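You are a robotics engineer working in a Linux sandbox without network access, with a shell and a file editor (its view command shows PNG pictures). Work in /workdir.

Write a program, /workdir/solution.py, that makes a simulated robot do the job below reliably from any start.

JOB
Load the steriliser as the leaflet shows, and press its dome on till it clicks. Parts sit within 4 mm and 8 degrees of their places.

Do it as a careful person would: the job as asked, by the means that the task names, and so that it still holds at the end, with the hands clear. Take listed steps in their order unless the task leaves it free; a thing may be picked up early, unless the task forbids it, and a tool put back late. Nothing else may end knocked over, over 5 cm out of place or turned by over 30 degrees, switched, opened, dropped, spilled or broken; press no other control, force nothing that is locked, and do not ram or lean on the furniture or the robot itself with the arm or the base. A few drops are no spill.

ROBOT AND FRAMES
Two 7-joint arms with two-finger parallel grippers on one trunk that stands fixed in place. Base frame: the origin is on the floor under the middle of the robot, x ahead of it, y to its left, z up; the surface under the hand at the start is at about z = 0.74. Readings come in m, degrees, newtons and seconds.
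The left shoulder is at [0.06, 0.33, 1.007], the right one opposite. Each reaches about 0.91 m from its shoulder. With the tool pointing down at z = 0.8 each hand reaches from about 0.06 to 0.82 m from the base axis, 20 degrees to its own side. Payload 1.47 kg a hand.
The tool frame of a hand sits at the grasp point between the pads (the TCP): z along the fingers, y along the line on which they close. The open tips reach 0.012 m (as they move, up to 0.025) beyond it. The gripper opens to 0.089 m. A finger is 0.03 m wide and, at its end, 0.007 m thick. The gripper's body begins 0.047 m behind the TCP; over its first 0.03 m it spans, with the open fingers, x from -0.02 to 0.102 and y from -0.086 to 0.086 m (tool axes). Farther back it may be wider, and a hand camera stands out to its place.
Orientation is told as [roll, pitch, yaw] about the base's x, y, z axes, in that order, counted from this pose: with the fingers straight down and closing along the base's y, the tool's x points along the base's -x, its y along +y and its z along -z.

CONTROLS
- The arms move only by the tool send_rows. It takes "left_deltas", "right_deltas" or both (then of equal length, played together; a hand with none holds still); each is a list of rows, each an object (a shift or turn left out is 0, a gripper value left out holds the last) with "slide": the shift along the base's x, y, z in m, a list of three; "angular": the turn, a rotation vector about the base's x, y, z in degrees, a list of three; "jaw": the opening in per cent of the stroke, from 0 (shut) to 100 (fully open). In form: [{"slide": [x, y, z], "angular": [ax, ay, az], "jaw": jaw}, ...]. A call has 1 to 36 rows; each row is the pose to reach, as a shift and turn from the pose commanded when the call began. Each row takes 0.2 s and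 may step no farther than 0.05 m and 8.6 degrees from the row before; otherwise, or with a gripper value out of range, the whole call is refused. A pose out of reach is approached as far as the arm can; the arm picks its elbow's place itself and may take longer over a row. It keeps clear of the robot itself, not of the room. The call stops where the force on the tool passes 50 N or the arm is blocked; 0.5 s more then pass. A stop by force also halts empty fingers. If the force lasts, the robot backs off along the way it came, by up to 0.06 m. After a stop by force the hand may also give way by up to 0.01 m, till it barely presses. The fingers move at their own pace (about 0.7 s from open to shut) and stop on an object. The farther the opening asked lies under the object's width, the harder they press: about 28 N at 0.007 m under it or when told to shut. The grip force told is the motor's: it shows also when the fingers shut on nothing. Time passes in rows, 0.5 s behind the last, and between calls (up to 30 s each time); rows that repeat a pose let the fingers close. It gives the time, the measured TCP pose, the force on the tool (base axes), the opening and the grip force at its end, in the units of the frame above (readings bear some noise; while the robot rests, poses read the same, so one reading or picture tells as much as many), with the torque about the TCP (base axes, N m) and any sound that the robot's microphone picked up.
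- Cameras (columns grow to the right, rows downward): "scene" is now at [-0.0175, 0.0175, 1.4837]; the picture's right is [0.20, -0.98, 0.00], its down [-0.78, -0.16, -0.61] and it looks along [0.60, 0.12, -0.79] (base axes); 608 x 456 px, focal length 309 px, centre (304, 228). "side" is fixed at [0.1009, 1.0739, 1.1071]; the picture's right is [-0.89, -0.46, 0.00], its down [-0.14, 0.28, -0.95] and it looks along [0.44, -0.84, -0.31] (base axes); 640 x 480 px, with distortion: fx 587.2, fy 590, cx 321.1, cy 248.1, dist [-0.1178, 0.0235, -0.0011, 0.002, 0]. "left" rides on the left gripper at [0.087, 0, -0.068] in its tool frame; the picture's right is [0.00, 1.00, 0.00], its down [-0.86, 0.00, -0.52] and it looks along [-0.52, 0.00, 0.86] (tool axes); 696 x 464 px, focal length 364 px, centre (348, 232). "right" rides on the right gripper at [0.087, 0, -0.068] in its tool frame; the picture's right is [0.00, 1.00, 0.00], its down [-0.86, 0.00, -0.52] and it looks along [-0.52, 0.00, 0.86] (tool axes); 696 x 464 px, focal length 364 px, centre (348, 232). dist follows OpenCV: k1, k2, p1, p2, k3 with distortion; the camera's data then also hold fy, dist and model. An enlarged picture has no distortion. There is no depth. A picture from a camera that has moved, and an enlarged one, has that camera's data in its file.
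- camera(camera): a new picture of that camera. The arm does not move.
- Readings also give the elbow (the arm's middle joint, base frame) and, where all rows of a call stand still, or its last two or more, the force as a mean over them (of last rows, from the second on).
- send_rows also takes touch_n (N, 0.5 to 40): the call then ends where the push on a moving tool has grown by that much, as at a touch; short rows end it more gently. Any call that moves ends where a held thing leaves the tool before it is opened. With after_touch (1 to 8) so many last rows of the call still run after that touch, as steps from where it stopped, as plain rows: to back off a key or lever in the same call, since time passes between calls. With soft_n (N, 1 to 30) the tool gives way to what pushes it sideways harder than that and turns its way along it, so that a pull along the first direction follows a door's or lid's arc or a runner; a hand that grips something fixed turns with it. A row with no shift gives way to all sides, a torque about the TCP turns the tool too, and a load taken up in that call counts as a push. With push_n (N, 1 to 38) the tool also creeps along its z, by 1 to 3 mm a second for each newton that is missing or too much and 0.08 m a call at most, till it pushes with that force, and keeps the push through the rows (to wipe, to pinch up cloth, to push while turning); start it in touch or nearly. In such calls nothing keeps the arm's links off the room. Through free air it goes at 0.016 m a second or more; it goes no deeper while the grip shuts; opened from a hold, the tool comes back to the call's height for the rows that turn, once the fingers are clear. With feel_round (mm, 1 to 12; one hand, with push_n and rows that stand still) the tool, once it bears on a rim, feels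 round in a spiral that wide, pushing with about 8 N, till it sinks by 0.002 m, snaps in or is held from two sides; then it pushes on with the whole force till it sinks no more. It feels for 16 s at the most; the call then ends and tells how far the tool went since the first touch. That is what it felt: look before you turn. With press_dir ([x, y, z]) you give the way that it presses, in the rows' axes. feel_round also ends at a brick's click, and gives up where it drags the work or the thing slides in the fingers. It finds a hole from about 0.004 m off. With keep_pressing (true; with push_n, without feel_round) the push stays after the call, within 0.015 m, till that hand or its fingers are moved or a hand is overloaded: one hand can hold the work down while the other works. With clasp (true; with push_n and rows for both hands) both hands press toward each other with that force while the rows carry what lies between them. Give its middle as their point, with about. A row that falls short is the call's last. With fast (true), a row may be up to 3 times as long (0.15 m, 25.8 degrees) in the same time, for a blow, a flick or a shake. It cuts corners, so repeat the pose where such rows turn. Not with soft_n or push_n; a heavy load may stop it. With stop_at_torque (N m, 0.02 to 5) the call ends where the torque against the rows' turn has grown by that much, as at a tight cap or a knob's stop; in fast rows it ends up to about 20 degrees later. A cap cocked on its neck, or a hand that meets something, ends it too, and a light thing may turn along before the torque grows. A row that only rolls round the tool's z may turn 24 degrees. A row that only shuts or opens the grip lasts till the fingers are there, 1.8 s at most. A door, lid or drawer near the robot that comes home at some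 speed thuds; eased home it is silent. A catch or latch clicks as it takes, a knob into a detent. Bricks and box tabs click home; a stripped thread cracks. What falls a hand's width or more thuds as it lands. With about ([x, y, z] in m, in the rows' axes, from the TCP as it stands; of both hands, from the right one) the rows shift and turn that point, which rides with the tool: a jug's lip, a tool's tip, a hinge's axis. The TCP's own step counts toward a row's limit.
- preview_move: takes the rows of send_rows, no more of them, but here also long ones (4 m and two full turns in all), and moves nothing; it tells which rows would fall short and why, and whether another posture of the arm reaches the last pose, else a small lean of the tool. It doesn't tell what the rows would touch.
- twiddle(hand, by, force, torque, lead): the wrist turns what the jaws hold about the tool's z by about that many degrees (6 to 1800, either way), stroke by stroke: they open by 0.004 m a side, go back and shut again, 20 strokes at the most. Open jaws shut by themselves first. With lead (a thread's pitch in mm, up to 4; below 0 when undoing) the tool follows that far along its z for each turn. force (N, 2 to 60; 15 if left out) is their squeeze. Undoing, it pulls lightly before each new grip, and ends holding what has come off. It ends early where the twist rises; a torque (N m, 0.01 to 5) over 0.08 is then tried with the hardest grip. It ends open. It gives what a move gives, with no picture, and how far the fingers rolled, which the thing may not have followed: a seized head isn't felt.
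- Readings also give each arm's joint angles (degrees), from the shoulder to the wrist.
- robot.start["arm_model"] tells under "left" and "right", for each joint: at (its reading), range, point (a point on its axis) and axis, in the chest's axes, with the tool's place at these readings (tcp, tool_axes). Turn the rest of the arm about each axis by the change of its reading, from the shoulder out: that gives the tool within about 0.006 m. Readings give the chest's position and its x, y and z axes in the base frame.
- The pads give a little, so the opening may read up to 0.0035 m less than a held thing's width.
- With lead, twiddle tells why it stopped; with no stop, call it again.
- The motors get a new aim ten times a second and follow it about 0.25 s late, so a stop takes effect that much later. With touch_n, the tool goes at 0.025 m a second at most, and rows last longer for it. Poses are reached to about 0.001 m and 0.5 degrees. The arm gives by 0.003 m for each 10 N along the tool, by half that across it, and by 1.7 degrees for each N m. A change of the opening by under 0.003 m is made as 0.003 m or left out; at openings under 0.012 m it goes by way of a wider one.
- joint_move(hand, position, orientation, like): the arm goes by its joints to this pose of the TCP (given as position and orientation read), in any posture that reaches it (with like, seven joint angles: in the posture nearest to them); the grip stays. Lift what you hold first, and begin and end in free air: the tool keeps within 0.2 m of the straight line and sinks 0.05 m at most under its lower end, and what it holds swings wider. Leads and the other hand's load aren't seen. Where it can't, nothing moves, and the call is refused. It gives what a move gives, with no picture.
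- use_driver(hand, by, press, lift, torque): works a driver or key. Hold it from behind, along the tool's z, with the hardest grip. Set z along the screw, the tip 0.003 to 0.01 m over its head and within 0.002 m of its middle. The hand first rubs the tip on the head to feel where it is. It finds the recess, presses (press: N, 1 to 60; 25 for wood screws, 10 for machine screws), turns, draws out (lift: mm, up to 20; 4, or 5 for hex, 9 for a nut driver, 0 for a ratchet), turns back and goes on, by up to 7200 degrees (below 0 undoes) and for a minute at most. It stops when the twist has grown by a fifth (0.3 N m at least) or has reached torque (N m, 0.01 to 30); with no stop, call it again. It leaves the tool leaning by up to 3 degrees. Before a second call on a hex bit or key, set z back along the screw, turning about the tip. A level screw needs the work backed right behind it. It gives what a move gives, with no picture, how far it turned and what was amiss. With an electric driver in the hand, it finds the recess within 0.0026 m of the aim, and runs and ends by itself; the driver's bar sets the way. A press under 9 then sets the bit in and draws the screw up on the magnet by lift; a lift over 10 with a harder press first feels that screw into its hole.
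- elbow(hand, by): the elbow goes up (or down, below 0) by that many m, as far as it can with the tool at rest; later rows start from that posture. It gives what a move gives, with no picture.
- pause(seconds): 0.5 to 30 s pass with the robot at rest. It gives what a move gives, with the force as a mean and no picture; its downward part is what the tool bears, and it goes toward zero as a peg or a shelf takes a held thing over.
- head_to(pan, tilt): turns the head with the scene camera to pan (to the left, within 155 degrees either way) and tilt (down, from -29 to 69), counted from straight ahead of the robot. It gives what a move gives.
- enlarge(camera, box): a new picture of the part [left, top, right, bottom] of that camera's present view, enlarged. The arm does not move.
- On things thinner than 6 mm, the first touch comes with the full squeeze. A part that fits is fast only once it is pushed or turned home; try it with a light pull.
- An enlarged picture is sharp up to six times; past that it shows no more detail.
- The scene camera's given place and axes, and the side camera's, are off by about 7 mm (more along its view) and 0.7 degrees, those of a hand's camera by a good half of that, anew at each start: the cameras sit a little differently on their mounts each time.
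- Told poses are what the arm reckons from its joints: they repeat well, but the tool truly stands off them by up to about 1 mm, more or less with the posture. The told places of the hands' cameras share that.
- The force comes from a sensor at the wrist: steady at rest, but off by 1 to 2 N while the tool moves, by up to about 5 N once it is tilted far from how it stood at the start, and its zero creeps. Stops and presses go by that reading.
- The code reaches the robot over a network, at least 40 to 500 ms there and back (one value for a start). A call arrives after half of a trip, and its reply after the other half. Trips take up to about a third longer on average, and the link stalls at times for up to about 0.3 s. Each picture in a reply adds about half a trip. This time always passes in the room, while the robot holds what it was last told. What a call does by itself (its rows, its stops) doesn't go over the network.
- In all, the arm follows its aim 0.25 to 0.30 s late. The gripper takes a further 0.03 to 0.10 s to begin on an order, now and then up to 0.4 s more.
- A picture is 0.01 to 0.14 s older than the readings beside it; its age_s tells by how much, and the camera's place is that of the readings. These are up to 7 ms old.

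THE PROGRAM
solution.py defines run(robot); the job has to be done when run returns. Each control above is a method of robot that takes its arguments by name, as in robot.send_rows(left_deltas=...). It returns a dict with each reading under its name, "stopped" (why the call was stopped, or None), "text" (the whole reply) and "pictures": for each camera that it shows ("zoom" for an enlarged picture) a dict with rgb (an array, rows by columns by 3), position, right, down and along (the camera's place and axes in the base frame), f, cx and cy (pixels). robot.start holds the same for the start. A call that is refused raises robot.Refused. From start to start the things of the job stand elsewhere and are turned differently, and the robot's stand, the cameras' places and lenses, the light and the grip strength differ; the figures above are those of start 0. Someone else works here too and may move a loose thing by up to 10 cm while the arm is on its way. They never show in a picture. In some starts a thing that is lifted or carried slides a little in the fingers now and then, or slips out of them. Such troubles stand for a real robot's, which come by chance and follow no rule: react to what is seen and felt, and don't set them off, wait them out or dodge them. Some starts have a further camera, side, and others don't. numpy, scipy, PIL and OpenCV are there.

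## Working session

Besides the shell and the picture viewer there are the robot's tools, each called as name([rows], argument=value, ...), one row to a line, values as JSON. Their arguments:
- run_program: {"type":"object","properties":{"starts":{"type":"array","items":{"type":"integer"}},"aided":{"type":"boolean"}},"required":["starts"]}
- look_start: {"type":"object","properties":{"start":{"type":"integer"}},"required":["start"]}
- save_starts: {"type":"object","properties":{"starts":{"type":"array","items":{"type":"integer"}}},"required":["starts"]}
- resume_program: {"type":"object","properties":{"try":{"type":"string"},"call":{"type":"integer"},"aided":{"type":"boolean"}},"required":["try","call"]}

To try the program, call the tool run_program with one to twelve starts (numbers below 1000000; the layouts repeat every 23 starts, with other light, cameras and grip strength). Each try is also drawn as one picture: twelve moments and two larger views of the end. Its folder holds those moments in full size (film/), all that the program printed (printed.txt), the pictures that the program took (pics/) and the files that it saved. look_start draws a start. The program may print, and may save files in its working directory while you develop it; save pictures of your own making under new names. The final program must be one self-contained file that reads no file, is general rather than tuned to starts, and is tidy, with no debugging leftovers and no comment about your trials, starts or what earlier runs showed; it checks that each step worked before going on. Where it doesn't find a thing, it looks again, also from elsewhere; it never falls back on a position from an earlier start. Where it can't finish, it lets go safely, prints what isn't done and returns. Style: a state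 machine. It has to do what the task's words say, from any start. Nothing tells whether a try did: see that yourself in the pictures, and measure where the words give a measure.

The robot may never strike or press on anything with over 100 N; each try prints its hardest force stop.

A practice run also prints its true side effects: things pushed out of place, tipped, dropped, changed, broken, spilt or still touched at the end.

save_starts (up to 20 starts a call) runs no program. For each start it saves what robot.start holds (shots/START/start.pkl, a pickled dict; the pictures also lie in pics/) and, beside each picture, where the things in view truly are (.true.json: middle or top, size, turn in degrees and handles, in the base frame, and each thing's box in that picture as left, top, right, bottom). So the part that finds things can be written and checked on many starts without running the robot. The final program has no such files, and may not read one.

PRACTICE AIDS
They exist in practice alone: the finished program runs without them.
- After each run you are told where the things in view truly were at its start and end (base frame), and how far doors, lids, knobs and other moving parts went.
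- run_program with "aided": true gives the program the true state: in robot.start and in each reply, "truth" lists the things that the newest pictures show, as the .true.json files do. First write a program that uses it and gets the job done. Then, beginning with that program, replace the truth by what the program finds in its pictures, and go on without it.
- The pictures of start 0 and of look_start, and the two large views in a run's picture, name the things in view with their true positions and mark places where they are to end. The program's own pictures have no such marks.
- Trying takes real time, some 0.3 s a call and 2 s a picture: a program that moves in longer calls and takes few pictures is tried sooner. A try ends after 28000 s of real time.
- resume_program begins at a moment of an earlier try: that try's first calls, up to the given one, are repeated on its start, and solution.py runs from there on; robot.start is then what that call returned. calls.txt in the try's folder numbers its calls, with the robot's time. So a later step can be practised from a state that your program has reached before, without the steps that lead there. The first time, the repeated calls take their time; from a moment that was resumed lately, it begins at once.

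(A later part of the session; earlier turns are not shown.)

```bash
cd /workdir && python3 tools/line.py 31 && ls runs | tail -20 && wc -l src/*.py
```

```text
80: Mbot R R c c c c c c c t t t t' s s s b b b b b90>90 b89>90 b89 b90 b90 b90 s s Lsoo b b D P ~snap | DONE | END 498 838.1 cpu 146 real 1025
83: Mbot R c c c !grasp@122:fingers did not close on part! Lcol c t t t' s s b b b D' P ~snap | DONE | END 442 761.1 cpu 106 real 850
88: R !carry@44:stopped (left hand): held thing ! Lrac R c c c' t t t' s s b b' b D' P ~snap | DONE | END 420 760.8 cpu 109 real 841
103: Mbot R c c c t t t' s !grasp@231:fingers did not close on part! Lsoo s s58>59' s59 b b b90>90 b88 D !grasp@432:stopped in row 4 (left hand): he! Ldom D P ~snap | DONE | END 504 940.4 cpu 99 real 1009
029_start67
029_start68
029_start69
029_start70
030_start72
030_start73
030_start74
030_start77
030_start78
030_start80
030_start81
030_start82
030_start83
030_start88
030_start89
030_start91
031_start103
031_start80
031_start83
031_start88
   132 src/10_geometry.py
   269 src/20_shapes.py
    37 src/25_gripper.py
   332 src/30_vision.py
   206 src/35_search.py
   261 src/40_arm.py
   180 src/50_plan.py
   195 src/55_scene.py
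   399 src/60_job.py
  2011 total
```

```bash
cd /workdir && cat src/55_scene.py src/60_job.py
```

```text
# ---------------------------------------------------------------- what is where

FIXTURES = [board_kind, leaflet_kind]
KINDS = STEPS + [base_kind] + FIXTURES
ELBOW_ROOM = 0.09


class Scene:
    """The things whose places are known, and those that have gone from where they were."""

    def __init__(self):
        self.habits = make_habits()
        self.things, self.lost = [], []
        self.table = None

    def all_of(self, kind):
        return [thing for thing in self.things if thing.kind is kind]

    def besides(self, thing):
        return [other for other in self.things if other is not thing]

    def missing(self):
        return [kind for kind in KINDS for _ in range(kind.count - len(self.all_of(kind)))]

    def terrain(self, floor=TABLE):
        return Terrain(self.things + self.lost, floor)

    def lose(self, thing):
        self.things.remove(thing)
        self.lost.append(thing)

    def holder(self, kind):
        """What the things of this kind go on."""
        return next(iter(self.all_of(rack_kind if kind in PLACES else base_kind)), None)

    def seats(self, kind):
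        """Where the things of this kind belong, the farthest first."""
        holder = self.holder(kind)
        if not holder or kind not in STEPS:
            return []
        if kind not in PLACES:
            return [holder.pose.moved((RACK_LEDGE if kind is rack_kind else DOME_LEDGE) * UP)]
        peg, height = PLACES[kind]
        seats = [holder.pose * Pose.flat(*spot[:2], height * MM) for spot, at in zip(STATION_SPOTS, STATIONS) if at is peg]
        return sorted(seats, key=lambda seat: -seat.p[0])

    @staticmethod
    def sits_at(thing, seat):
        off, askew = (thing.middle - seat.apply(thing.kind.shape.middle)) / MM, angle_between(thing.pose.axis, seat.axis)
        if thing.kind in PLACES:
            return np.linalg.norm(off) < 3.5 and askew < 7
        # The base's ledges centre the rack and the dome; one that has missed them stands high or askew.
        return np.linalg.norm(off[:2]) < 8 and abs(off[2]) < 4 and askew < 2.5

    def is_seated(self, thing):
        return any(self.sits_at(thing, seat) for seat in self.seats(thing.kind))

    def empty_seats(self, kind):
        return [seat for seat in self.seats(kind) if not any(self.sits_at(thing, seat) for thing in self.all_of(kind))]

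    def undone(self):
        """The steps of the leaflet that are still open, in their order."""
        return [kind for kind in STEPS if sum(map(self.is_seated, self.all_of(kind))) < kind.count]

    def bears_teat(self, thing):
        return thing.kind is collar_kind and any(
            np.linalg.norm(teat.pose.p - thing.pose.apply(COLLAR.height * UP)) < 6 * MM for teat in self.all_of(teat_kind))

    def riders(self, thing):
        """What goes along when this thing is shifted."""
        kinds = {rack_kind: list(PLACES), base_kind: STEPS}.get(thing.kind, [])
        if not any(map(self.is_seated, self.all_of(rack_kind))) and thing.kind is base_kind:
            return []
        return [part for part in self.things if part.kind in kinds and self.is_seated(part)]

    def refit(self, thing, views, reaches=WIDE, others=None):
        """The pose of a thing that is about where it was and lies as it did; None if the pictures do not bear that out."""
        trials, turns = thing.lookalikes(), (0.3, 0.3, 5) if thing.pose.tilt < 1.5 else (2, 2, 8)
        guesses = {trial: Guess(trial.pose, (8, 8, 1), turns) for trial in trials}
        shares = adjust(guesses, views, reaches, others or self.besides(thing))
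        return trials[0].pose if shares[trials[0]] >= max(thing.kind.least_share, 0.85 * max(shares.values())) else None

    def confirm(self, thing, views, reaches=WIDE, others=None):
        """Updates the pose of a thing, and of what rides on it. Tells whether the pictures bear it out."""
        pose = self.refit(thing, views, reaches, others)
        if pose:
            for part in self.riders(thing):
                part.pose = pose * thing.pose.inverse() * part.pose
            thing.pose = pose
        return pose is not None

    def well_seen(self, thing, views):
        """The pictures that would show a good part of the thing from near by."""
        def shows(view):
            return np.linalg.norm(view.camera.p - thing.middle) < 0.4 and visible_edges(thing, view, self.besides(thing))[3] > 0.5
        return [] if thing.kind in FIXTURES else [view for view in views if shows(view)]

    def review(self, views, but=None):
        """Loses each loose thing that the pictures show to have gone. Tells whether all is as it was."""
        unchanged = True
        for thing in [thing for thing in self.besides(but) if not self.is_seated(thing) and not self.riders(thing)]:
            if good := self.well_seen(thing, views):
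                pose = self.refit(thing, good)
                if not pose or np.linalg.norm((pose.p - thing.pose.p)[:2]) > 7 * MM:
                    self.lose(thing)
                    unchanged = False
        return unchanged

    def inspect(self, views):
        """Measures afresh the dome if it is on, else the base and all that is seated in it."""
        seated = sorted(filter(self.is_seated, self.things), key=lambda thing: STEPS.index(thing.kind))
        if [thing.kind for thing in seated] == [rack_kind]:
            orient_rack(seated[0], views)
        for thing in seated[-1:] if dome_kind not in self.undone() else self.all_of(base_kind) + seated:
            if thing.kind not in PLACES or len(self.well_seen(thing, views)) >= 2 and not self.bears_teat(thing):
                trial = identify(thing, views, self.besides(thing), doubt=1.3)
                if not trial:
                    self.lose(thing)
                    continue
                for part in self.riders(thing):
                    part.pose = part.pose.moved(trial.pose.p - thing.pose.p)
                thing.pose = trial.pose

    def look_through_dome(self, views):
        """Loses each teat or soother that is no longer seen in its place; the other parts cannot leave their pegs."""
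        for kind, colour in ((teat_kind, AMBER), (soother_kind, PINK)):
            for part in self.all_of(kind):
                if not any(shows_through(part, colour, view) for view in views):
                    self.lose(part)

    def find_missing(self, views):
        """Searches the pictures for all that is missing: where it was, where it belongs, then everywhere."""
        for ghost in self.lost:
            for pose in [ghost.pose] + self.empty_seats(ghost.kind) * (ghost.kind in PLACES):
                trial = Thing(ghost.kind, pose)
                if ghost.kind in self.missing() and len(self.well_seen(trial, views)) >= 2:
                    self.admit(trial, views)
        for kinds in ([rack_kind, base_kind], [dome_kind, *PLACES], [board_kind], [leaflet_kind]):
            wanted = [kind for kind in self.missing() if kind in kinds]
            supports = [TABLE + height * MM for height in ((0, 12, 25, 45) if self.lost else (0, 12))]
            for thing in Search(self.habits, views, self.things).find(wanted, supports if dome_kind in kinds else [TABLE]):
                if thing.kind is rack_kind:
                    orient_rack(thing, views)
                self.admit(thing, views)
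        self.lost = [thing for thing in self.lost if thing.kind in self.missing()]

    def admit(self, thing, views):
        """Takes a thing as found if its shape fits the pictures and it is none of the known ones."""
        thing = thing if thing.kind in FIXTURES else identify(thing, views, self.things)
        if thing and all(np.linalg.norm(thing.middle - other.middle) > 0.015 for other in self.all_of(thing.kind)):
            self.things.append(thing)

    def first_sight(self, views):
        """Finds the plainest things, from them roughly how the cameras sit, and then all things."""
        search = Search(self.habits, views)
        rough = search.find([rack_kind, base_kind], [TABLE]) + search.find([dome_kind] + 3 * [collar_kind, teat_kind], [TABLE])
        self.calibrate(rough, views, (12,) + WIDE, by_holes=False)
        self.find_missing(views)

    @staticmethod
    def calibrate(things, views, reaches, by_holes):
        """Finds how the cameras sit on their mounts, from things that stand on the table."""
        upright = [thing for thing in things if thing.kind not in (soother_kind, bottle_kind, *FIXTURES)
                   and thing.pose.tilt < 37 and abs(thing.middle[2] - thing.kind.shape.middle[2] - TABLE) < 0.02]
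        guesses = {thing: Guess(stood_up(thing, on_table=True), (15, 15, 0.5), (0.1, 0.1, 15)) for thing in upright}
        adjust(guesses, views, reaches, mounts=list(dict.fromkeys(view.mount for view in views)), by_holes=by_holes)

    def note_table(self):
        """The table reaches at least as far as the things on it."""
        spots = np.array([thing.middle[:2] for thing in self.things], np.float32)
        rims = [thing.pose.apply(0.08 * directions([90], 12))[:, :2] for thing in self.things
                if thing.kind in (base_kind, rack_kind, dome_kind)]
        self.table = cv2.convexHull(np.concatenate([spots, *rims]).astype(np.float32))

    def loose_neighbours(self, parts):
        """Pairs of a part and a thing beside it that could be shifted, the closest first."""
        loose = [thing for thing in self.things if thing.kind.grips and not self.is_seated(thing)]
        pairs = [(part, thing) for part in parts for thing in loose if thing is not part]
        gaps = [np.linalg.norm((thing.middle - part.middle)[:2]) - thing.kind.shape.radius for part, thing in pairs]
        return [pairs[k] for k in np.argsort(gaps) if gaps[k] < ELBOW_ROOM]

    def free_spots(self, part, terrain, away_from=None):
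        """Places on the table with room for the part, those that suit both arms and are roomiest first."""
        spots = grid(np.arange(0.36, 0.85, 0.01), np.arange(-0.4, 0.6, 0.01), [TABLE])
        inside = np.array([cv2.pointPolygonTest(self.table, (float(x), float(y)), True) for x, y, _ in spots])
        room = terrain.room_at(spots) - part.kind.shape.radius
        merits = np.minimum(room, 0.08) + np.minimum(inside, 0.08) - 0.2 * np.linalg.norm(spots[:, :2] - [0.52, 0.1], axis=1)
        merits[(room < 0.012) | (inside < 0.025)] = -np.inf
        if away_from:
            merits[np.linalg.norm(spots - away_from.middle, axis=1) < part.kind.shape.radius + ELBOW_ROOM + 0.02] = -np.inf
        chosen = []
        while np.isfinite(merits.max()) and len(chosen) < 8:
            chosen.append(spots[np.argmax(merits)])
            merits[np.linalg.norm(spots - chosen[-1], axis=1) < 0.07] = -np.inf
        return chosen
# ---------------------------------------------------------------- the job

class State(Enum):
    SURVEY = auto()
    SEARCH = auto()
    CALIBRATE = auto()
    PLAN = auto()
    APPROACH = auto()
    GRASP = auto()
    CARRY = auto()
    SET_DOWN = auto()
    CHECK = auto()
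    INSPECT = auto()
    PRESS = auto()
    RECOVER = auto()
    UNBLOCK = auto()
    SET_ASIDE = auto()
    PUT_BACK = auto()
    FINISH = auto()


# Where each hand's camera looks first: x, y and the side (degrees) it looks from.
FIRST_LOOKS = {"right": [(0.58, -0.15, 100), (0.7, -0.17, 10), (0.56, -0.15, -80)],
               "left": [(0.58, 0.38, -100), (0.6, 0.38, -10), (0.6, 0.42, 80)]}
FURTHER_LOOKS = [(0.5, 0.5), (0.5, -0.15), (0.5, 0.2), (0.78, 0), (0.76, 0.45), (0.6, -0.45)]
# What to do after the first, second, ... mishap with a part that is still in hand.
RESORTS = [State.CARRY] * 2 + [State.SET_ASIDE] * 2 + [State.PUT_BACK] * 2 + [State.FINISH]
MOST_STEPS, MOST_MISHAPS, MOST_BLOCKAGES, MOST_PRESSES = 300, 20, 8, 3


class Job:
    def __init__(self, robot):
        self.arms = self.left, self.right = Arm(robot, "left"), Arm(robot, "right")
        self.arm, self.scene = self.right, Scene()
        self.move, self.first_views, self.shunned = None, [], []
        self.searches = self.blockages = self.presses = 0
        self.step, self.in_doubt, self.clicked = None, True, False
        self.unconfirmed = np.zeros(3)

    def run(self):
        state, mishaps = State.SURVEY, 0
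        for steps in range(2 * MOST_STEPS):
            if state is State.FINISH or state is State.PLAN and (steps > MOST_STEPS or mishaps > MOST_MISHAPS):
                break
            try:
                state = getattr(self, state.name.lower())()
            except Interrupted as reason:
                print(f"{state.name.lower()} interrupted: {reason}")
                state, mishaps = State.RECOVER if mishaps < 2 * MOST_MISHAPS else State.FINISH, mishaps + 1
        self.finish()

    # Helpers.

    def other(self, arm):
        return self.right if arm is self.left else self.left

    def park(self, arm, terrain):
        if np.linalg.norm(arm.tool.p - arm.parking.p) > 0.02:
            self.arm = arm
            arm.travel(arm.parking, terrain)

    def take_turn(self, arm, terrain):
        """Only one arm is over the table at a time."""
        self.park(self.other(arm), terrain)
        self.arm = arm

    def look_round(self, target, sides, distance, terrain, arm=None):
        """Pictures of the target from these sides (degrees from straight beyond it), by the nearer arm if none is given."""
        arm = arm or min(self.arms, key=lambda arm: np.linalg.norm(target - arm.shoulder))
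        self.take_turn(arm, terrain)
        views = []
        for side in sorted(sides, reverse=bool(arm.joints[6] < 0)):
            if pose := viewpoint(arm, terrain, target, bearing(target - arm.shoulder) + side * DEGREE, distance):
                arm.travel(pose, terrain)
                arm.set_jaw(STROKE)
                views.append(arm.look())
        return views

    def planner(self, part):
        return Planner(self.arms, part, self.scene.things + self.scene.lost, self.shunned)

    def measure_held(self, view):
        """Finds how the part lies in the fingers, and gives it as seen: it can slide and swing only between the pads."""
        move = self.move
        if not move.arm.holds(move.grip):
            raise Interrupted("the part has left the fingers")
        squash = np.eye(3)
        if move.grip.soft:
            across, flattening = move.held.R[1], 1 - move.arm.width / move.grip.width
            bulge = np.cross(across, UP)
            squash = np.eye(3) - flattening * (np.outer(across, across) - 0.15 * np.outer(bulge, bulge))
        kind, roll = (held_dome_kind, 1) if move.part.kind is dome_kind else (move.part.kind, 0.2)
        expected, closing, fits = view.tool * move.held, view.tool.R[:, 1], []
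        sideways = unit(np.cross(closing, UP))
        axes = np.column_stack([sideways, closing, np.cross(sideways, closing)])
        for angle, slide in product((0, -14, 14, -28, 28), (0, -9, 9)):
            start = expected.turned(angle * DEGREE * closing, expected.apply(move.grip.middle)).moved(slide * MM * UP)
            part = Thing(kind, start, squash)
            guess = Guess(start, (0.5, 0.5, 3), (roll, 4, 0.2), axes, move.grip.middle)
            share = adjust({part: guess}, [view], WIDE[1:])[part]
            fits.append((share - 0.25 * bool(angle or slide), part.pose))
            if fits[0][0] > kind.least_share:
                break
        share, pose = max(fits, key=lambda fit: fit[0])
        if share > 0.8 * kind.least_share:
            move.held = view.tool.inverse() * pose
        return Thing(kind, view.tool * move.held)

    def placing_pose(self, planner, goal):
        move = self.move
        merits, tools = planner.places(move.arm, move.grip, move.held.inverse()[None], goal, HOVER)
        return merits[0], tools[0]

    def next_resort(self, at_least=0):
        """Counts a mishap with the part in hand, and tells what to try next."""
        self.move.mishaps = max(self.move.mishaps + 1, at_least)
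        return RESORTS[min(self.move.mishaps, len(RESORTS)) - 1]

    def let_go(self, opening):
        move = self.move
        move.part.pose, move.held = move.arm.tool * move.held, None
        move.arm.set_jaw(opening)
        move.arm.glide(move.arm.tool.moved(HOVER * UP), step=0.015)

    # The states.

    def survey(self):
        """Looks over the table from high up and finds the things."""
        scene, unknown = self.scene, Terrain([], floor=1.01)
        views = [arm.look() for arm in self.arms]
        for arm in (self.arm, self.other(self.arm)):
            self.take_turn(arm, unknown)
            for x, y, side in sorted(FIRST_LOOKS[arm.side], key=lambda look: look[2] * np.sign(arm.joints[6])):
                arm.travel(viewpoint(arm, unknown, np.array([x, y, TABLE]), side * DEGREE, 0.46), unknown)
                views.append(arm.look())
        scene.first_sight(views)
        self.first_views = views
        return State.SEARCH

    def search(self):
        """Looks for what is missing: where it was last, then over the rest of the table."""
        scene = self.scene
        targets = [thing.middle for thing in scene.lost[:1]] * 2 + [np.array([x, y, TABLE]) for x, y in FURTHER_LOOKS]
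        if not scene.missing():
            self.searches = 0
        elif self.searches < len(targets):
            sides, distance = ((-60, 50, 130), 0.42) if self.searches else ((-110, 0, 110), 0.33)
            self.searches += 1
            views = self.look_round(targets[self.searches - 1], sides, distance, scene.terrain(TABLE + 0.16))
            scene.review(views)
            scene.find_missing(views)
            return State.SEARCH
        if not scene.things:
            return State.FINISH
        return State.CALIBRATE if scene.table is None else State.PLAN

    def calibrate(self):
        """Takes close pictures with each hand, which settle how its camera is mounted."""
        scene, views = self.scene, self.first_views
        terrain = scene.terrain()
        for arm, kinds in ((self.left, [rack_kind]), (self.right, [collar_kind, teat_kind])):
            if middles := [thing.middle for thing in scene.things if thing.kind in kinds]:
                target = min(middles, key=lambda middle: np.linalg.norm(middle - arm.shoulder))
                views = views + self.look_round(target, (-90, 90), 0.22, terrain, arm)
        scene.calibrate(scene.things, views, NEAR, by_holes=True)
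        for thing in scene.things:
            if thing.kind not in FIXTURES:
                measure(thing, views, NEAR, scene.besides(thing))
        scene.note_table()
        return State.PLAN

    def plan(self):
        """Chooses the next move: the best of a part to its seat, or else one to a better place on the table."""
        scene = self.scene
        kind = next(iter(scene.undone()), None)
        if self.in_doubt or self.step and kind is not self.step:
            return State.INSPECT
        if kind is None:
            return State.FINISH if self.clicked or self.presses >= MOST_PRESSES else State.PRESS
        planners = [self.planner(part) for part in scene.all_of(kind) if not scene.is_seated(part)]
        move = None
        for seat in scene.empty_seats(kind):
            move = best_of(planner.best_move(seat) for planner in planners)
            for planner in planners:
                if not move or move.merit < Planner.GOOD:
                    to_beat = -np.inf if not move else move.merit + 3 * (not move.rest)
                    move = planner.relay(scene.free_spots(planner.part, planner.without), seat, to_beat) or move
            if move:
                self.move = move
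                return State.APPROACH
        return State.UNBLOCK

    def unblock(self):
        """No part of this step can be moved: looks at them again, and then shifts a loose thing that is near one."""
        scene = self.scene
        parts = [part for part in scene.all_of(scene.undone()[0]) if not scene.is_seated(part)]
        self.blockages += 1
        if self.blockages > MOST_BLOCKAGES or not parts:
            return State.FINISH
        if self.blockages % 2 == 0:
            for part, neighbour in scene.loose_neighbours(parts):
                planner = self.planner(neighbour)
                spots = scene.free_spots(neighbour, planner.without, away_from=part)
                if move := best_of(planner.best_move(goal, rest) for goal, rest in planner.rests(spots)):
                    self.move = move
                    return State.APPROACH
        for part in parts:
            scene.lose(part)
        return State.SEARCH

    def approach(self):
        """Goes over the part and looks whether it and its neighbours are where they were."""
        move, scene = self.move, self.scene
        arm, part = move.arm, move.part
        terrain = scene.terrain()
        self.take_turn(arm, terrain)
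        arm.travel(move.pick, terrain, over=HOVER)
        arm.set_jaw(max(move.opening, 0.06))
        before, view = Thing(part.kind, part.pose), arm.look()
        if not scene.confirm(part, [view]) and np.linalg.norm(part.middle - self.unconfirmed) > 4 * MM:
            self.unconfirmed = part.middle
            scene.lose(part)
        if not scene.review([view], but=part) or part in scene.lost:
            return State.SEARCH
        if np.linalg.norm(part.middle - before.middle) > 3 * MM:
            return State.PLAN
        move.pick = move.pick.turned(swing(before.pose.axis, part.pose.axis), before.middle).moved(part.middle - before.middle)
        return State.GRASP

    def grasp(self):
        move = self.move
        arm, grip = move.arm, move.grip
        self.shunned.append(move.pick)
        arm.set_jaw(move.opening)
        arm.settle(move.pick.moved(HOVER * UP))
        if arm.glide(move.pick, step=0.005, touch=5):
            raise Interrupted("the fingers met something on the way down")
        arm.settle(move.pick)
        arm.squeeze(grip)
        if not arm.holds(grip):
            raise Interrupted("the fingers did not close on the part")
        self.shunned.pop()
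        move.held = arm.tool.inverse() * move.part.pose
        move.held = move.held.moved([0, -move.held.apply(grip.middle)[1], 0])
        arm.glide(arm.tool.moved(0.05 * UP), step=0.015)
        return State.CARRY

    def carry(self):
        """Brings the part over its goal, and measures it there against what it is to go on."""
        move, scene = self.move, self.scene
        arm, part = move.arm, move.part
        planner = self.planner(part)
        self.measure_held(arm.look())
        merit, place = self.placing_pose(planner, move.goal)
        if not np.isfinite(merit):
            return self.next_resort(at_least=3)
        goal = place * move.held
        rise = 0.02 - planner.without.gap(goal.apply(part.kind.shape.skin))
        arm.travel(place, planner.without, max(rise, 0.04), move.load)
        view = arm.look()
        seen = self.measure_held(view)
        part.pose = seen.pose
        # The rack, when held, hides what it goes on.
        if not move.rest and part.kind is not rack_kind:
            holder = scene.holder(part.kind)
            before = holder.pose
            if scene.confirm(holder, [view], NEAR, [seen if thing is part else thing for thing in scene.besides(holder)]):
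                goal = holder.pose * before.inverse() * goal
        move.goal = goal
        return State.SET_DOWN

    def set_down(self):
        move = self.move
        arm, part = move.arm, move.part
        place = move.goal * move.held.inverse()
        arm.settle(place.moved((arm.tool.p[2] - place.p[2]) * UP))
        early = (20 if move.rest else part.kind.lead) * MM
        if arm.glide(place.moved(early * UP), step=0.004, touch=8 if move.grip.soft else 5):
            raise Interrupted("the part met something on the way down")
        arm.glide(place.moved(-(2 if move.rest else 1) * MM * UP), step=0.001, touch=3)
        self.step = part.kind
        self.let_go(move.grip.width + Planner.RELEASE)
        part.pose = move.rest or move.goal
        return State.CHECK

    def check(self):
        """Looks whether the part stayed where it was let go."""
        arm, part, scene = self.move.arm, self.move.part, self.scene
        arm.set_jaw(STROKE)
        if part.kind in PLACES:
            view = arm.look()
            if not self.move.rest:
                scene.confirm(scene.holder(part.kind), [view], NEAR)
            if not scene.confirm(part, [view]):
                scene.lose(part)
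        return State.SEARCH

    def inspect(self):
        """Looks at the steriliser from three sides, before the first step and after each."""
        scene = self.scene
        for base in scene.all_of(base_kind):
            closed = dome_kind not in scene.undone()
            target = base.pose.apply((0.12 if closed else 0.04) * UP)
            views = self.look_round(target, (-110, 0, 110), 0.27, scene.terrain())
            scene.inspect(views)
            if self.clicked and dome_kind not in scene.undone():
                scene.look_through_dome(views)
                return State.FINISH
        self.step, self.in_doubt = None, False
        return State.SEARCH

    def press(self):
        """Presses straight down on the dome's knob with shut fingers, harder step by step, till it clicks."""
        scene = self.scene
        self.presses += 1
        terrain, top = scene.terrain(), scene.all_of(dome_kind)[0].pose.apply(DOME.height * UP)
        azimuth, lean = grid(np.arange(0, 360, 15) * DEGREE, np.arange(0, 41, 5) * DEGREE, [0]).T[:2]
        R = attitude(azimuth, 0.0, lean)
        edge = np.column_stack([-PAD_HALF * np.minimum(lean / (5 * DEGREE), 1), 0 * lean, fingertip(0.0) + 0 * lean])
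        tools = Pose(top - dot(R, edge[:, None]), R)
        strains = np.array([arm.postures(tools, 0.05)[1] + lean / (10 * DEGREE) for arm in self.arms])
        side, best = np.unravel_index(np.argmin(strains), strains.shape)
        arm, touch = self.arms[side], tools[best]
        self.take_turn(arm, terrain)
        arm.set_jaw(0.0)
        arm.travel(touch, terrain, over=0.025)
        arm.settle(touch.moved(0.025 * UP))
        clicks, unloaded = arm.clicks, arm.force
        if not arm.glide(touch.moved(-0.012 * UP), step=0.002, touch=3):
            scene.lose(scene.all_of(dome_kind)[0])
            raise Interrupted("the dome's knob is not there")
        for _ in range(30):
            push = arm.force - unloaded
            if arm.clicks > clicks or push[2] > 45:
                break
            giving_way = np.clip(0.15 * push[:2], -1, 1)
            arm.glide(arm.tool.moved(MM * np.append(giving_way, -2)), step=0.001)
        self.clicked, self.in_doubt = arm.clicks > clicks, True
        arm.glide(touch.moved(0.05 * UP))
        return State.PLAN

    def recover(self):
        """After a mishap: tries again with a part that is still held, else lets go, backs off and looks anew."""
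        arm, move, scene = self.arm, self.move, self.scene
        if move and move.held:
            arm.wait()
            if arm.holds(move.grip):
                state = self.next_resort()
                arm.glide(arm.tool.moved(0.04 * UP))
                return state
            last = arm.tool * move.held
            move.part.pose, move.held = Pose.flat(*last.p[:2], TABLE, bearing(last.R[:, 0])), None
        if move and arm is move.arm and arm.width < move.opening:
            arm.set_jaw(move.opening)
        arm.glide(arm.tool.moved(0.06 * UP))
        if move and move.part in scene.things and not scene.is_seated(move.part):
            scene.lose(move.part)
        self.searches = 0
        return State.SEARCH if self.first_views else State.SURVEY

    def set_aside(self):
        """Finds a place on the table for a part that cannot go to its goal as it is held."""
        move = self.move
        planner = self.planner(move.part)
        rests = list(planner.rests(self.scene.free_spots(move.part, planner.without)))
        merits = [self.placing_pose(planner, goal)[0] - 0.1 * rest.tilt for goal, rest in rests]
        self.in_doubt = True
        if not np.isfinite(merits).any():
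            return State.PUT_BACK
        move.goal, move.rest = rests[np.argmax(merits)]
        return State.CARRY

    def put_back(self):
        """Lets the part go where it was taken, to be looked at anew."""
        move = self.move
        move.arm.travel(move.pick, self.planner(move.part).without, HOVER, move.load)
        move.arm.glide(move.pick, step=0.004, touch=3)
        self.let_go(move.opening)
        self.shunned.append(move.pick)
        self.scene.lose(move.part)
        return State.SEARCH

    def finish(self):
        """Lets go of what is still held, takes the hands clear and tells what is not done."""
        move = self.move
        try:
            if move and move.held:
                move.arm.glide(move.arm.tool.moved((TABLE - move.arm.tool.p[2]) * UP), step=0.005, touch=4)
                self.let_go(move.opening)
            for arm in (self.arm, self.other(self.arm)):
                self.park(arm, self.scene.terrain())
        except Interrupted as reason:
            print(f"the hands could not be taken clear: {reason}")
        undone = [f"{kind.name} not in place" for kind in self.scene.undone()] + ["dome not clicked home"] * (not self.clicked)
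        print("Not done: " + ", ".join(undone) if undone else "Done: the steriliser is loaded and its dome has clicked.")


def run(robot):
    Job(robot).run()
```

```bash
cd /workdir && cat tmp/dev.py && grep -n -i -E "off |LOST|mounts|state" runs/031_start80/printed.txt | cut -c1-220 | head -120
```

```text
# ---- development logging
import time as _time, traceback as _tb
_K={'bottle collar':collar_kind,'latex teat':teat_kind,'steriliser base':base_kind,'peg rack':rack_kind,'steriliser dome':dome_kind,'soother':soother_kind,'upturned bottle':bottle_kind,'draining board':board_kind,'leaflet':leaflet_kind}
_D=dict(truth=[],t=0,n=0,job=None,state='',told=set(),t0=_time.time(),quiet=0,sh=[])
class _Stop(BaseException): pass
def _f(v,k=1000): return '['+' '.join(f'{x*k:.1f}' for x in v)+']'
def _err(t):
    c=[x for x in _D['truth'] if _K.get(x['name']) is t.kind]
    if not c: return f'{t.kind.name} {t.middle.round(3)} T{t.pose.tilt:.0f}'
    x=min(c,key=lambda x:np.linalg.norm(x['centre']-t.middle)); e=t.middle-x['centre']
    if t.kind in(board_kind,leaflet_kind): e[2]=0
    return f"{t.kind.name} e{_f(e)} T{t.pose.tilt:.0f}/{x['tilt']}"+(f" y{np.degrees(wrap(bearing(t.pose.R[:,0])-np.radians(x['yaw']))):.1f}" if t.kind is rack_kind else '')
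def _changes(new):
    job=_D['job']
    if job.scene.table is None: return
    for x in new:
        k=_K.get(x['name']); key=(x['name'],tuple(np.round(x['centre'],2)))
        if k is None or k in FIXTURES or key in _D['told']: continue
        if job.move and job.move.held and k is job.move.part.kind and np.linalg.norm((job.move.arm.tool*job.move.held).apply(k.shape.middle)-x['centre'])<0.02: continue
        if min([np.linalg.norm(t.middle-x['centre']) for t in job.scene.all_of(k)]+[1])>0.006:
            _D['told'].add(key); print(f"    TRUTH#{_D['n']} {k.name} is at {x['centre']} T{x['tilt']}")
def _things(ts): return [(t.kind.name,t.pose.p,t.pose.R) for t in ts]
def _dump(x):
    import pickle
    with open('dump.pkl','ab') as f: pickle.dump(x,f)
class _Spy:
    def __init__(s,r): s.r=r; s.start=r.start; s.Refused=r.Refused
    def __getattr__(s,n):
        def call(**kw):
            if _D['n']>900 or _D['t']>1700 or _time.time()-_D['t0']>4000: raise _Stop()
            r=getattr(s.r,n)(**kw); _D['n']+=1; _D['t']=r.get('time_s',_D['t'])
            if r.get('pictures') and r.get('truth'):
                new=r['truth']; _changes(new)
                _D['truth']=new if _D['job'].scene.table is not None and _D['state'] not in('search','inspect') else new+[x for x in _D['truth'] if not any(x['name']==y['name'] and np.linalg.norm(np.subtract(x['centre'],y['centre']))<.02 for y in new)]
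            if n=='camera':
                j=_D['job']; a=j.left if kw['camera']=='left' else j.right
                _dump(dict(n=_D['n'],state=_D['state'],side=a.side,tool=(a.tool.p,a.tool.R),width=a.width,error=a.mount.error,truth=r.get('truth'),things=_things(j.scene.things),
                           held=(j.move.part.kind.name,j.move.held.p,j.move.held.R,j.move.grip.radius) if j.move and j.move.held else None))
            else:
                h=kw.get('hand') or ('left' if 'left_deltas' in kw else 'right' if 'right_deltas' in kw else _D['job'].arm.side); rows=kw.get(h+'_deltas',[{}])
                odd=[l for l in r['text'].split('\n') if l and not l.startswith(('time_s','left_','right_','chest','head pan','stops so','stopped','left joints allow','right joints allow'))]
                if r['stopped'] or odd or ('jaw' in rows[0] and r[h+'_gripper_force']>1) or _D['state']=='press' and 'heard' in r['text']:
                    print(f"      #{_D['n']} {n[:5]} {h[0]} n{len(rows)} p{r[h+'_position']} w{r[h+'_grip_width']} g{r[h+'_gripper_force']} F{r[h+'_wrist_force']}",f"TOUCH M{r[h+'_wrist_torque']}" if 'as much as was asked' in (r['stopped'] or '') else r['stopped'] or '',*odd)
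            return r
        return call
_adjust=adjust
def adjust(guesses,views,reaches=NEAR,others=(),mounts=(),by_holes=True):
    before={t:Thing(t.kind,t.pose) for t in guesses}
    sh=_adjust(guesses,views,reaches,others,mounts,by_holes)
    if mounts: print('    mounts',[_f(np.r_[m.error[:3],m.error[3:]*0.0573]) for m in mounts])
    elif _D['quiet']==2: _D['sh']+=list(sh.values())
    elif _D['state'] not in('survey','calibrate'):
        for t in list(sh)[:1]:
            if not _D['quiet'] or sh[t]<t.kind.least_share*1.25: print(f"    fit#{_D['n']} {_err(t)} moved{_f(t.middle-before[t].middle)} {angle_between(t.pose.axis,before[t].pose.axis):.1f}deg s{'/'.join(f'{x:.2f}' for x in sh.values())}")
    return sh
def _hush(name):
    f=getattr(Scene,name)
    def g(self,*a,**k):
        _D['quiet']=1; r=f(self,*a,**k); _D['quiet']=0; return r
    setattr(Scene,name,g)
_mh=Job.measure_held
def _m(self,view):
    _D['quiet']=2; m=self.move; h=m.held
    try: return _mh(self,view)
    finally:
        _D['quiet']=0; t=Thing(m.part.kind,view.tool*m.held); o=Thing(m.part.kind,view.tool*h)
        print(f"    held#{_D['n']} {_err(t)} moved{_f(t.middle-o.middle)} {angle_between(t.pose.axis,o.pose.axis):.1f}deg s{max(_D['sh']+[0]):.2f} n{len(_D['sh'])}"); _D['sh']=[]
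Job.measure_held=_m
_hush('review'); _hush('inspect'); _hush('find_missing')
_lose=Scene.lose
def _l(self,t): print('    LOST',_err(t),t.middle.round(3)); _lose(self,t)
Scene.lose=_l
def _wrap(name):
    f=getattr(Job,name)
    def g(self):
        _D['state']=name; t0=_time.process_time(); had=list(self.scene.things); old=self.move
        if name not in('search','plan','grasp','carry','set_down','check') or (name=='search' and self.scene.missing()): print(f"{name.upper()} #{_D['n']} t{_D['t']:.0f}")
        if name=='plan': _dump(dict(n=_D['n'],state='plan',things=_things(self.scene.things),lost=_things(self.scene.lost),table=self.scene.table))
        r=f(self); sc=self.scene
        if name=='calibrate': print('   ','; '.join(_err(t) for t in sc.things))
        if name in('survey','search') and (sc.missing() or name=='search' and had!=sc.things): print('    FOUND',[_err(t)+str(t.middle.round(3)) for t in sc.things if t not in had and name=='search'],'MISSING',[k.name for k in sc.missing()])
        if name=='inspect':
            print('    '+'; '.join(f"{t.kind.name} off{min(np.linalg.norm(t.middle-s.apply(t.kind.shape.middle)) for s in sc.seats(t.kind))*1000:.1f} T{t.pose.tilt:.0f}" for t in sc.things if sc.seats(t.kind) and np.linalg.norm((t.middle-sc.seats(t.kind)[0].p)[:2])<(.16 if t.kind in PLACES else .05) and t.middle[2]>.765 and (t.kind in PLACES)<=(np.linalg.norm((t.middle-sc.all_of(rack_kind)[0].middle)[:2])<.1)))
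        if name=='plan' and self.move is not old:
            m=self.move; a=np.degrees(attitude_angles(m.pick.R))
            print(f"MOVE #{_D['n']} t{_D['t']:.0f} {m.arm.side} {m.part.kind.name} at {m.part.middle.round(3)} T{m.part.pose.tilt:.0f} -> {m.goal.p.round(3)} T{m.goal.tilt:.0f}{' RELAY' if m.rest else ''} merit {m.merit:.1f} r{m.grip.radius} open {m.opening*1000:.0f} att {a.round()} cpu{_time.process_time()-t0:.1f}")
        return r
    setattr(Job,name,g)
for _s in State: _wrap(_s.name.lower())
def run(robot):
    job=_D['job']=Job(_Spy(robot))
    try: job.run()
    except _Stop: print('WATCHDOG')
    except Exception: print(_tb.format_exc())
    print('END',_D['n'],_D['t'],'cpu',round(_time.process_time()),'real',round(_time.time()-_D['t0']))
    print('\n'*3000)
2:    mounts ['[-2.8 -1.0 -4.6 0.2 -0.2 0.2]', '[2.7 1.2 -1.8 0.3 0.3 0.1]']
7:    mounts ['[-2.5 -4.7 -3.9 -0.1 -0.2 0.2]', '[3.3 1.0 -3.4 0.2 0.2 0.2]']
210:    LOST soother e[1.4 -1.6 -3.0] T0/0 [0.656 0.183 0.785]
```

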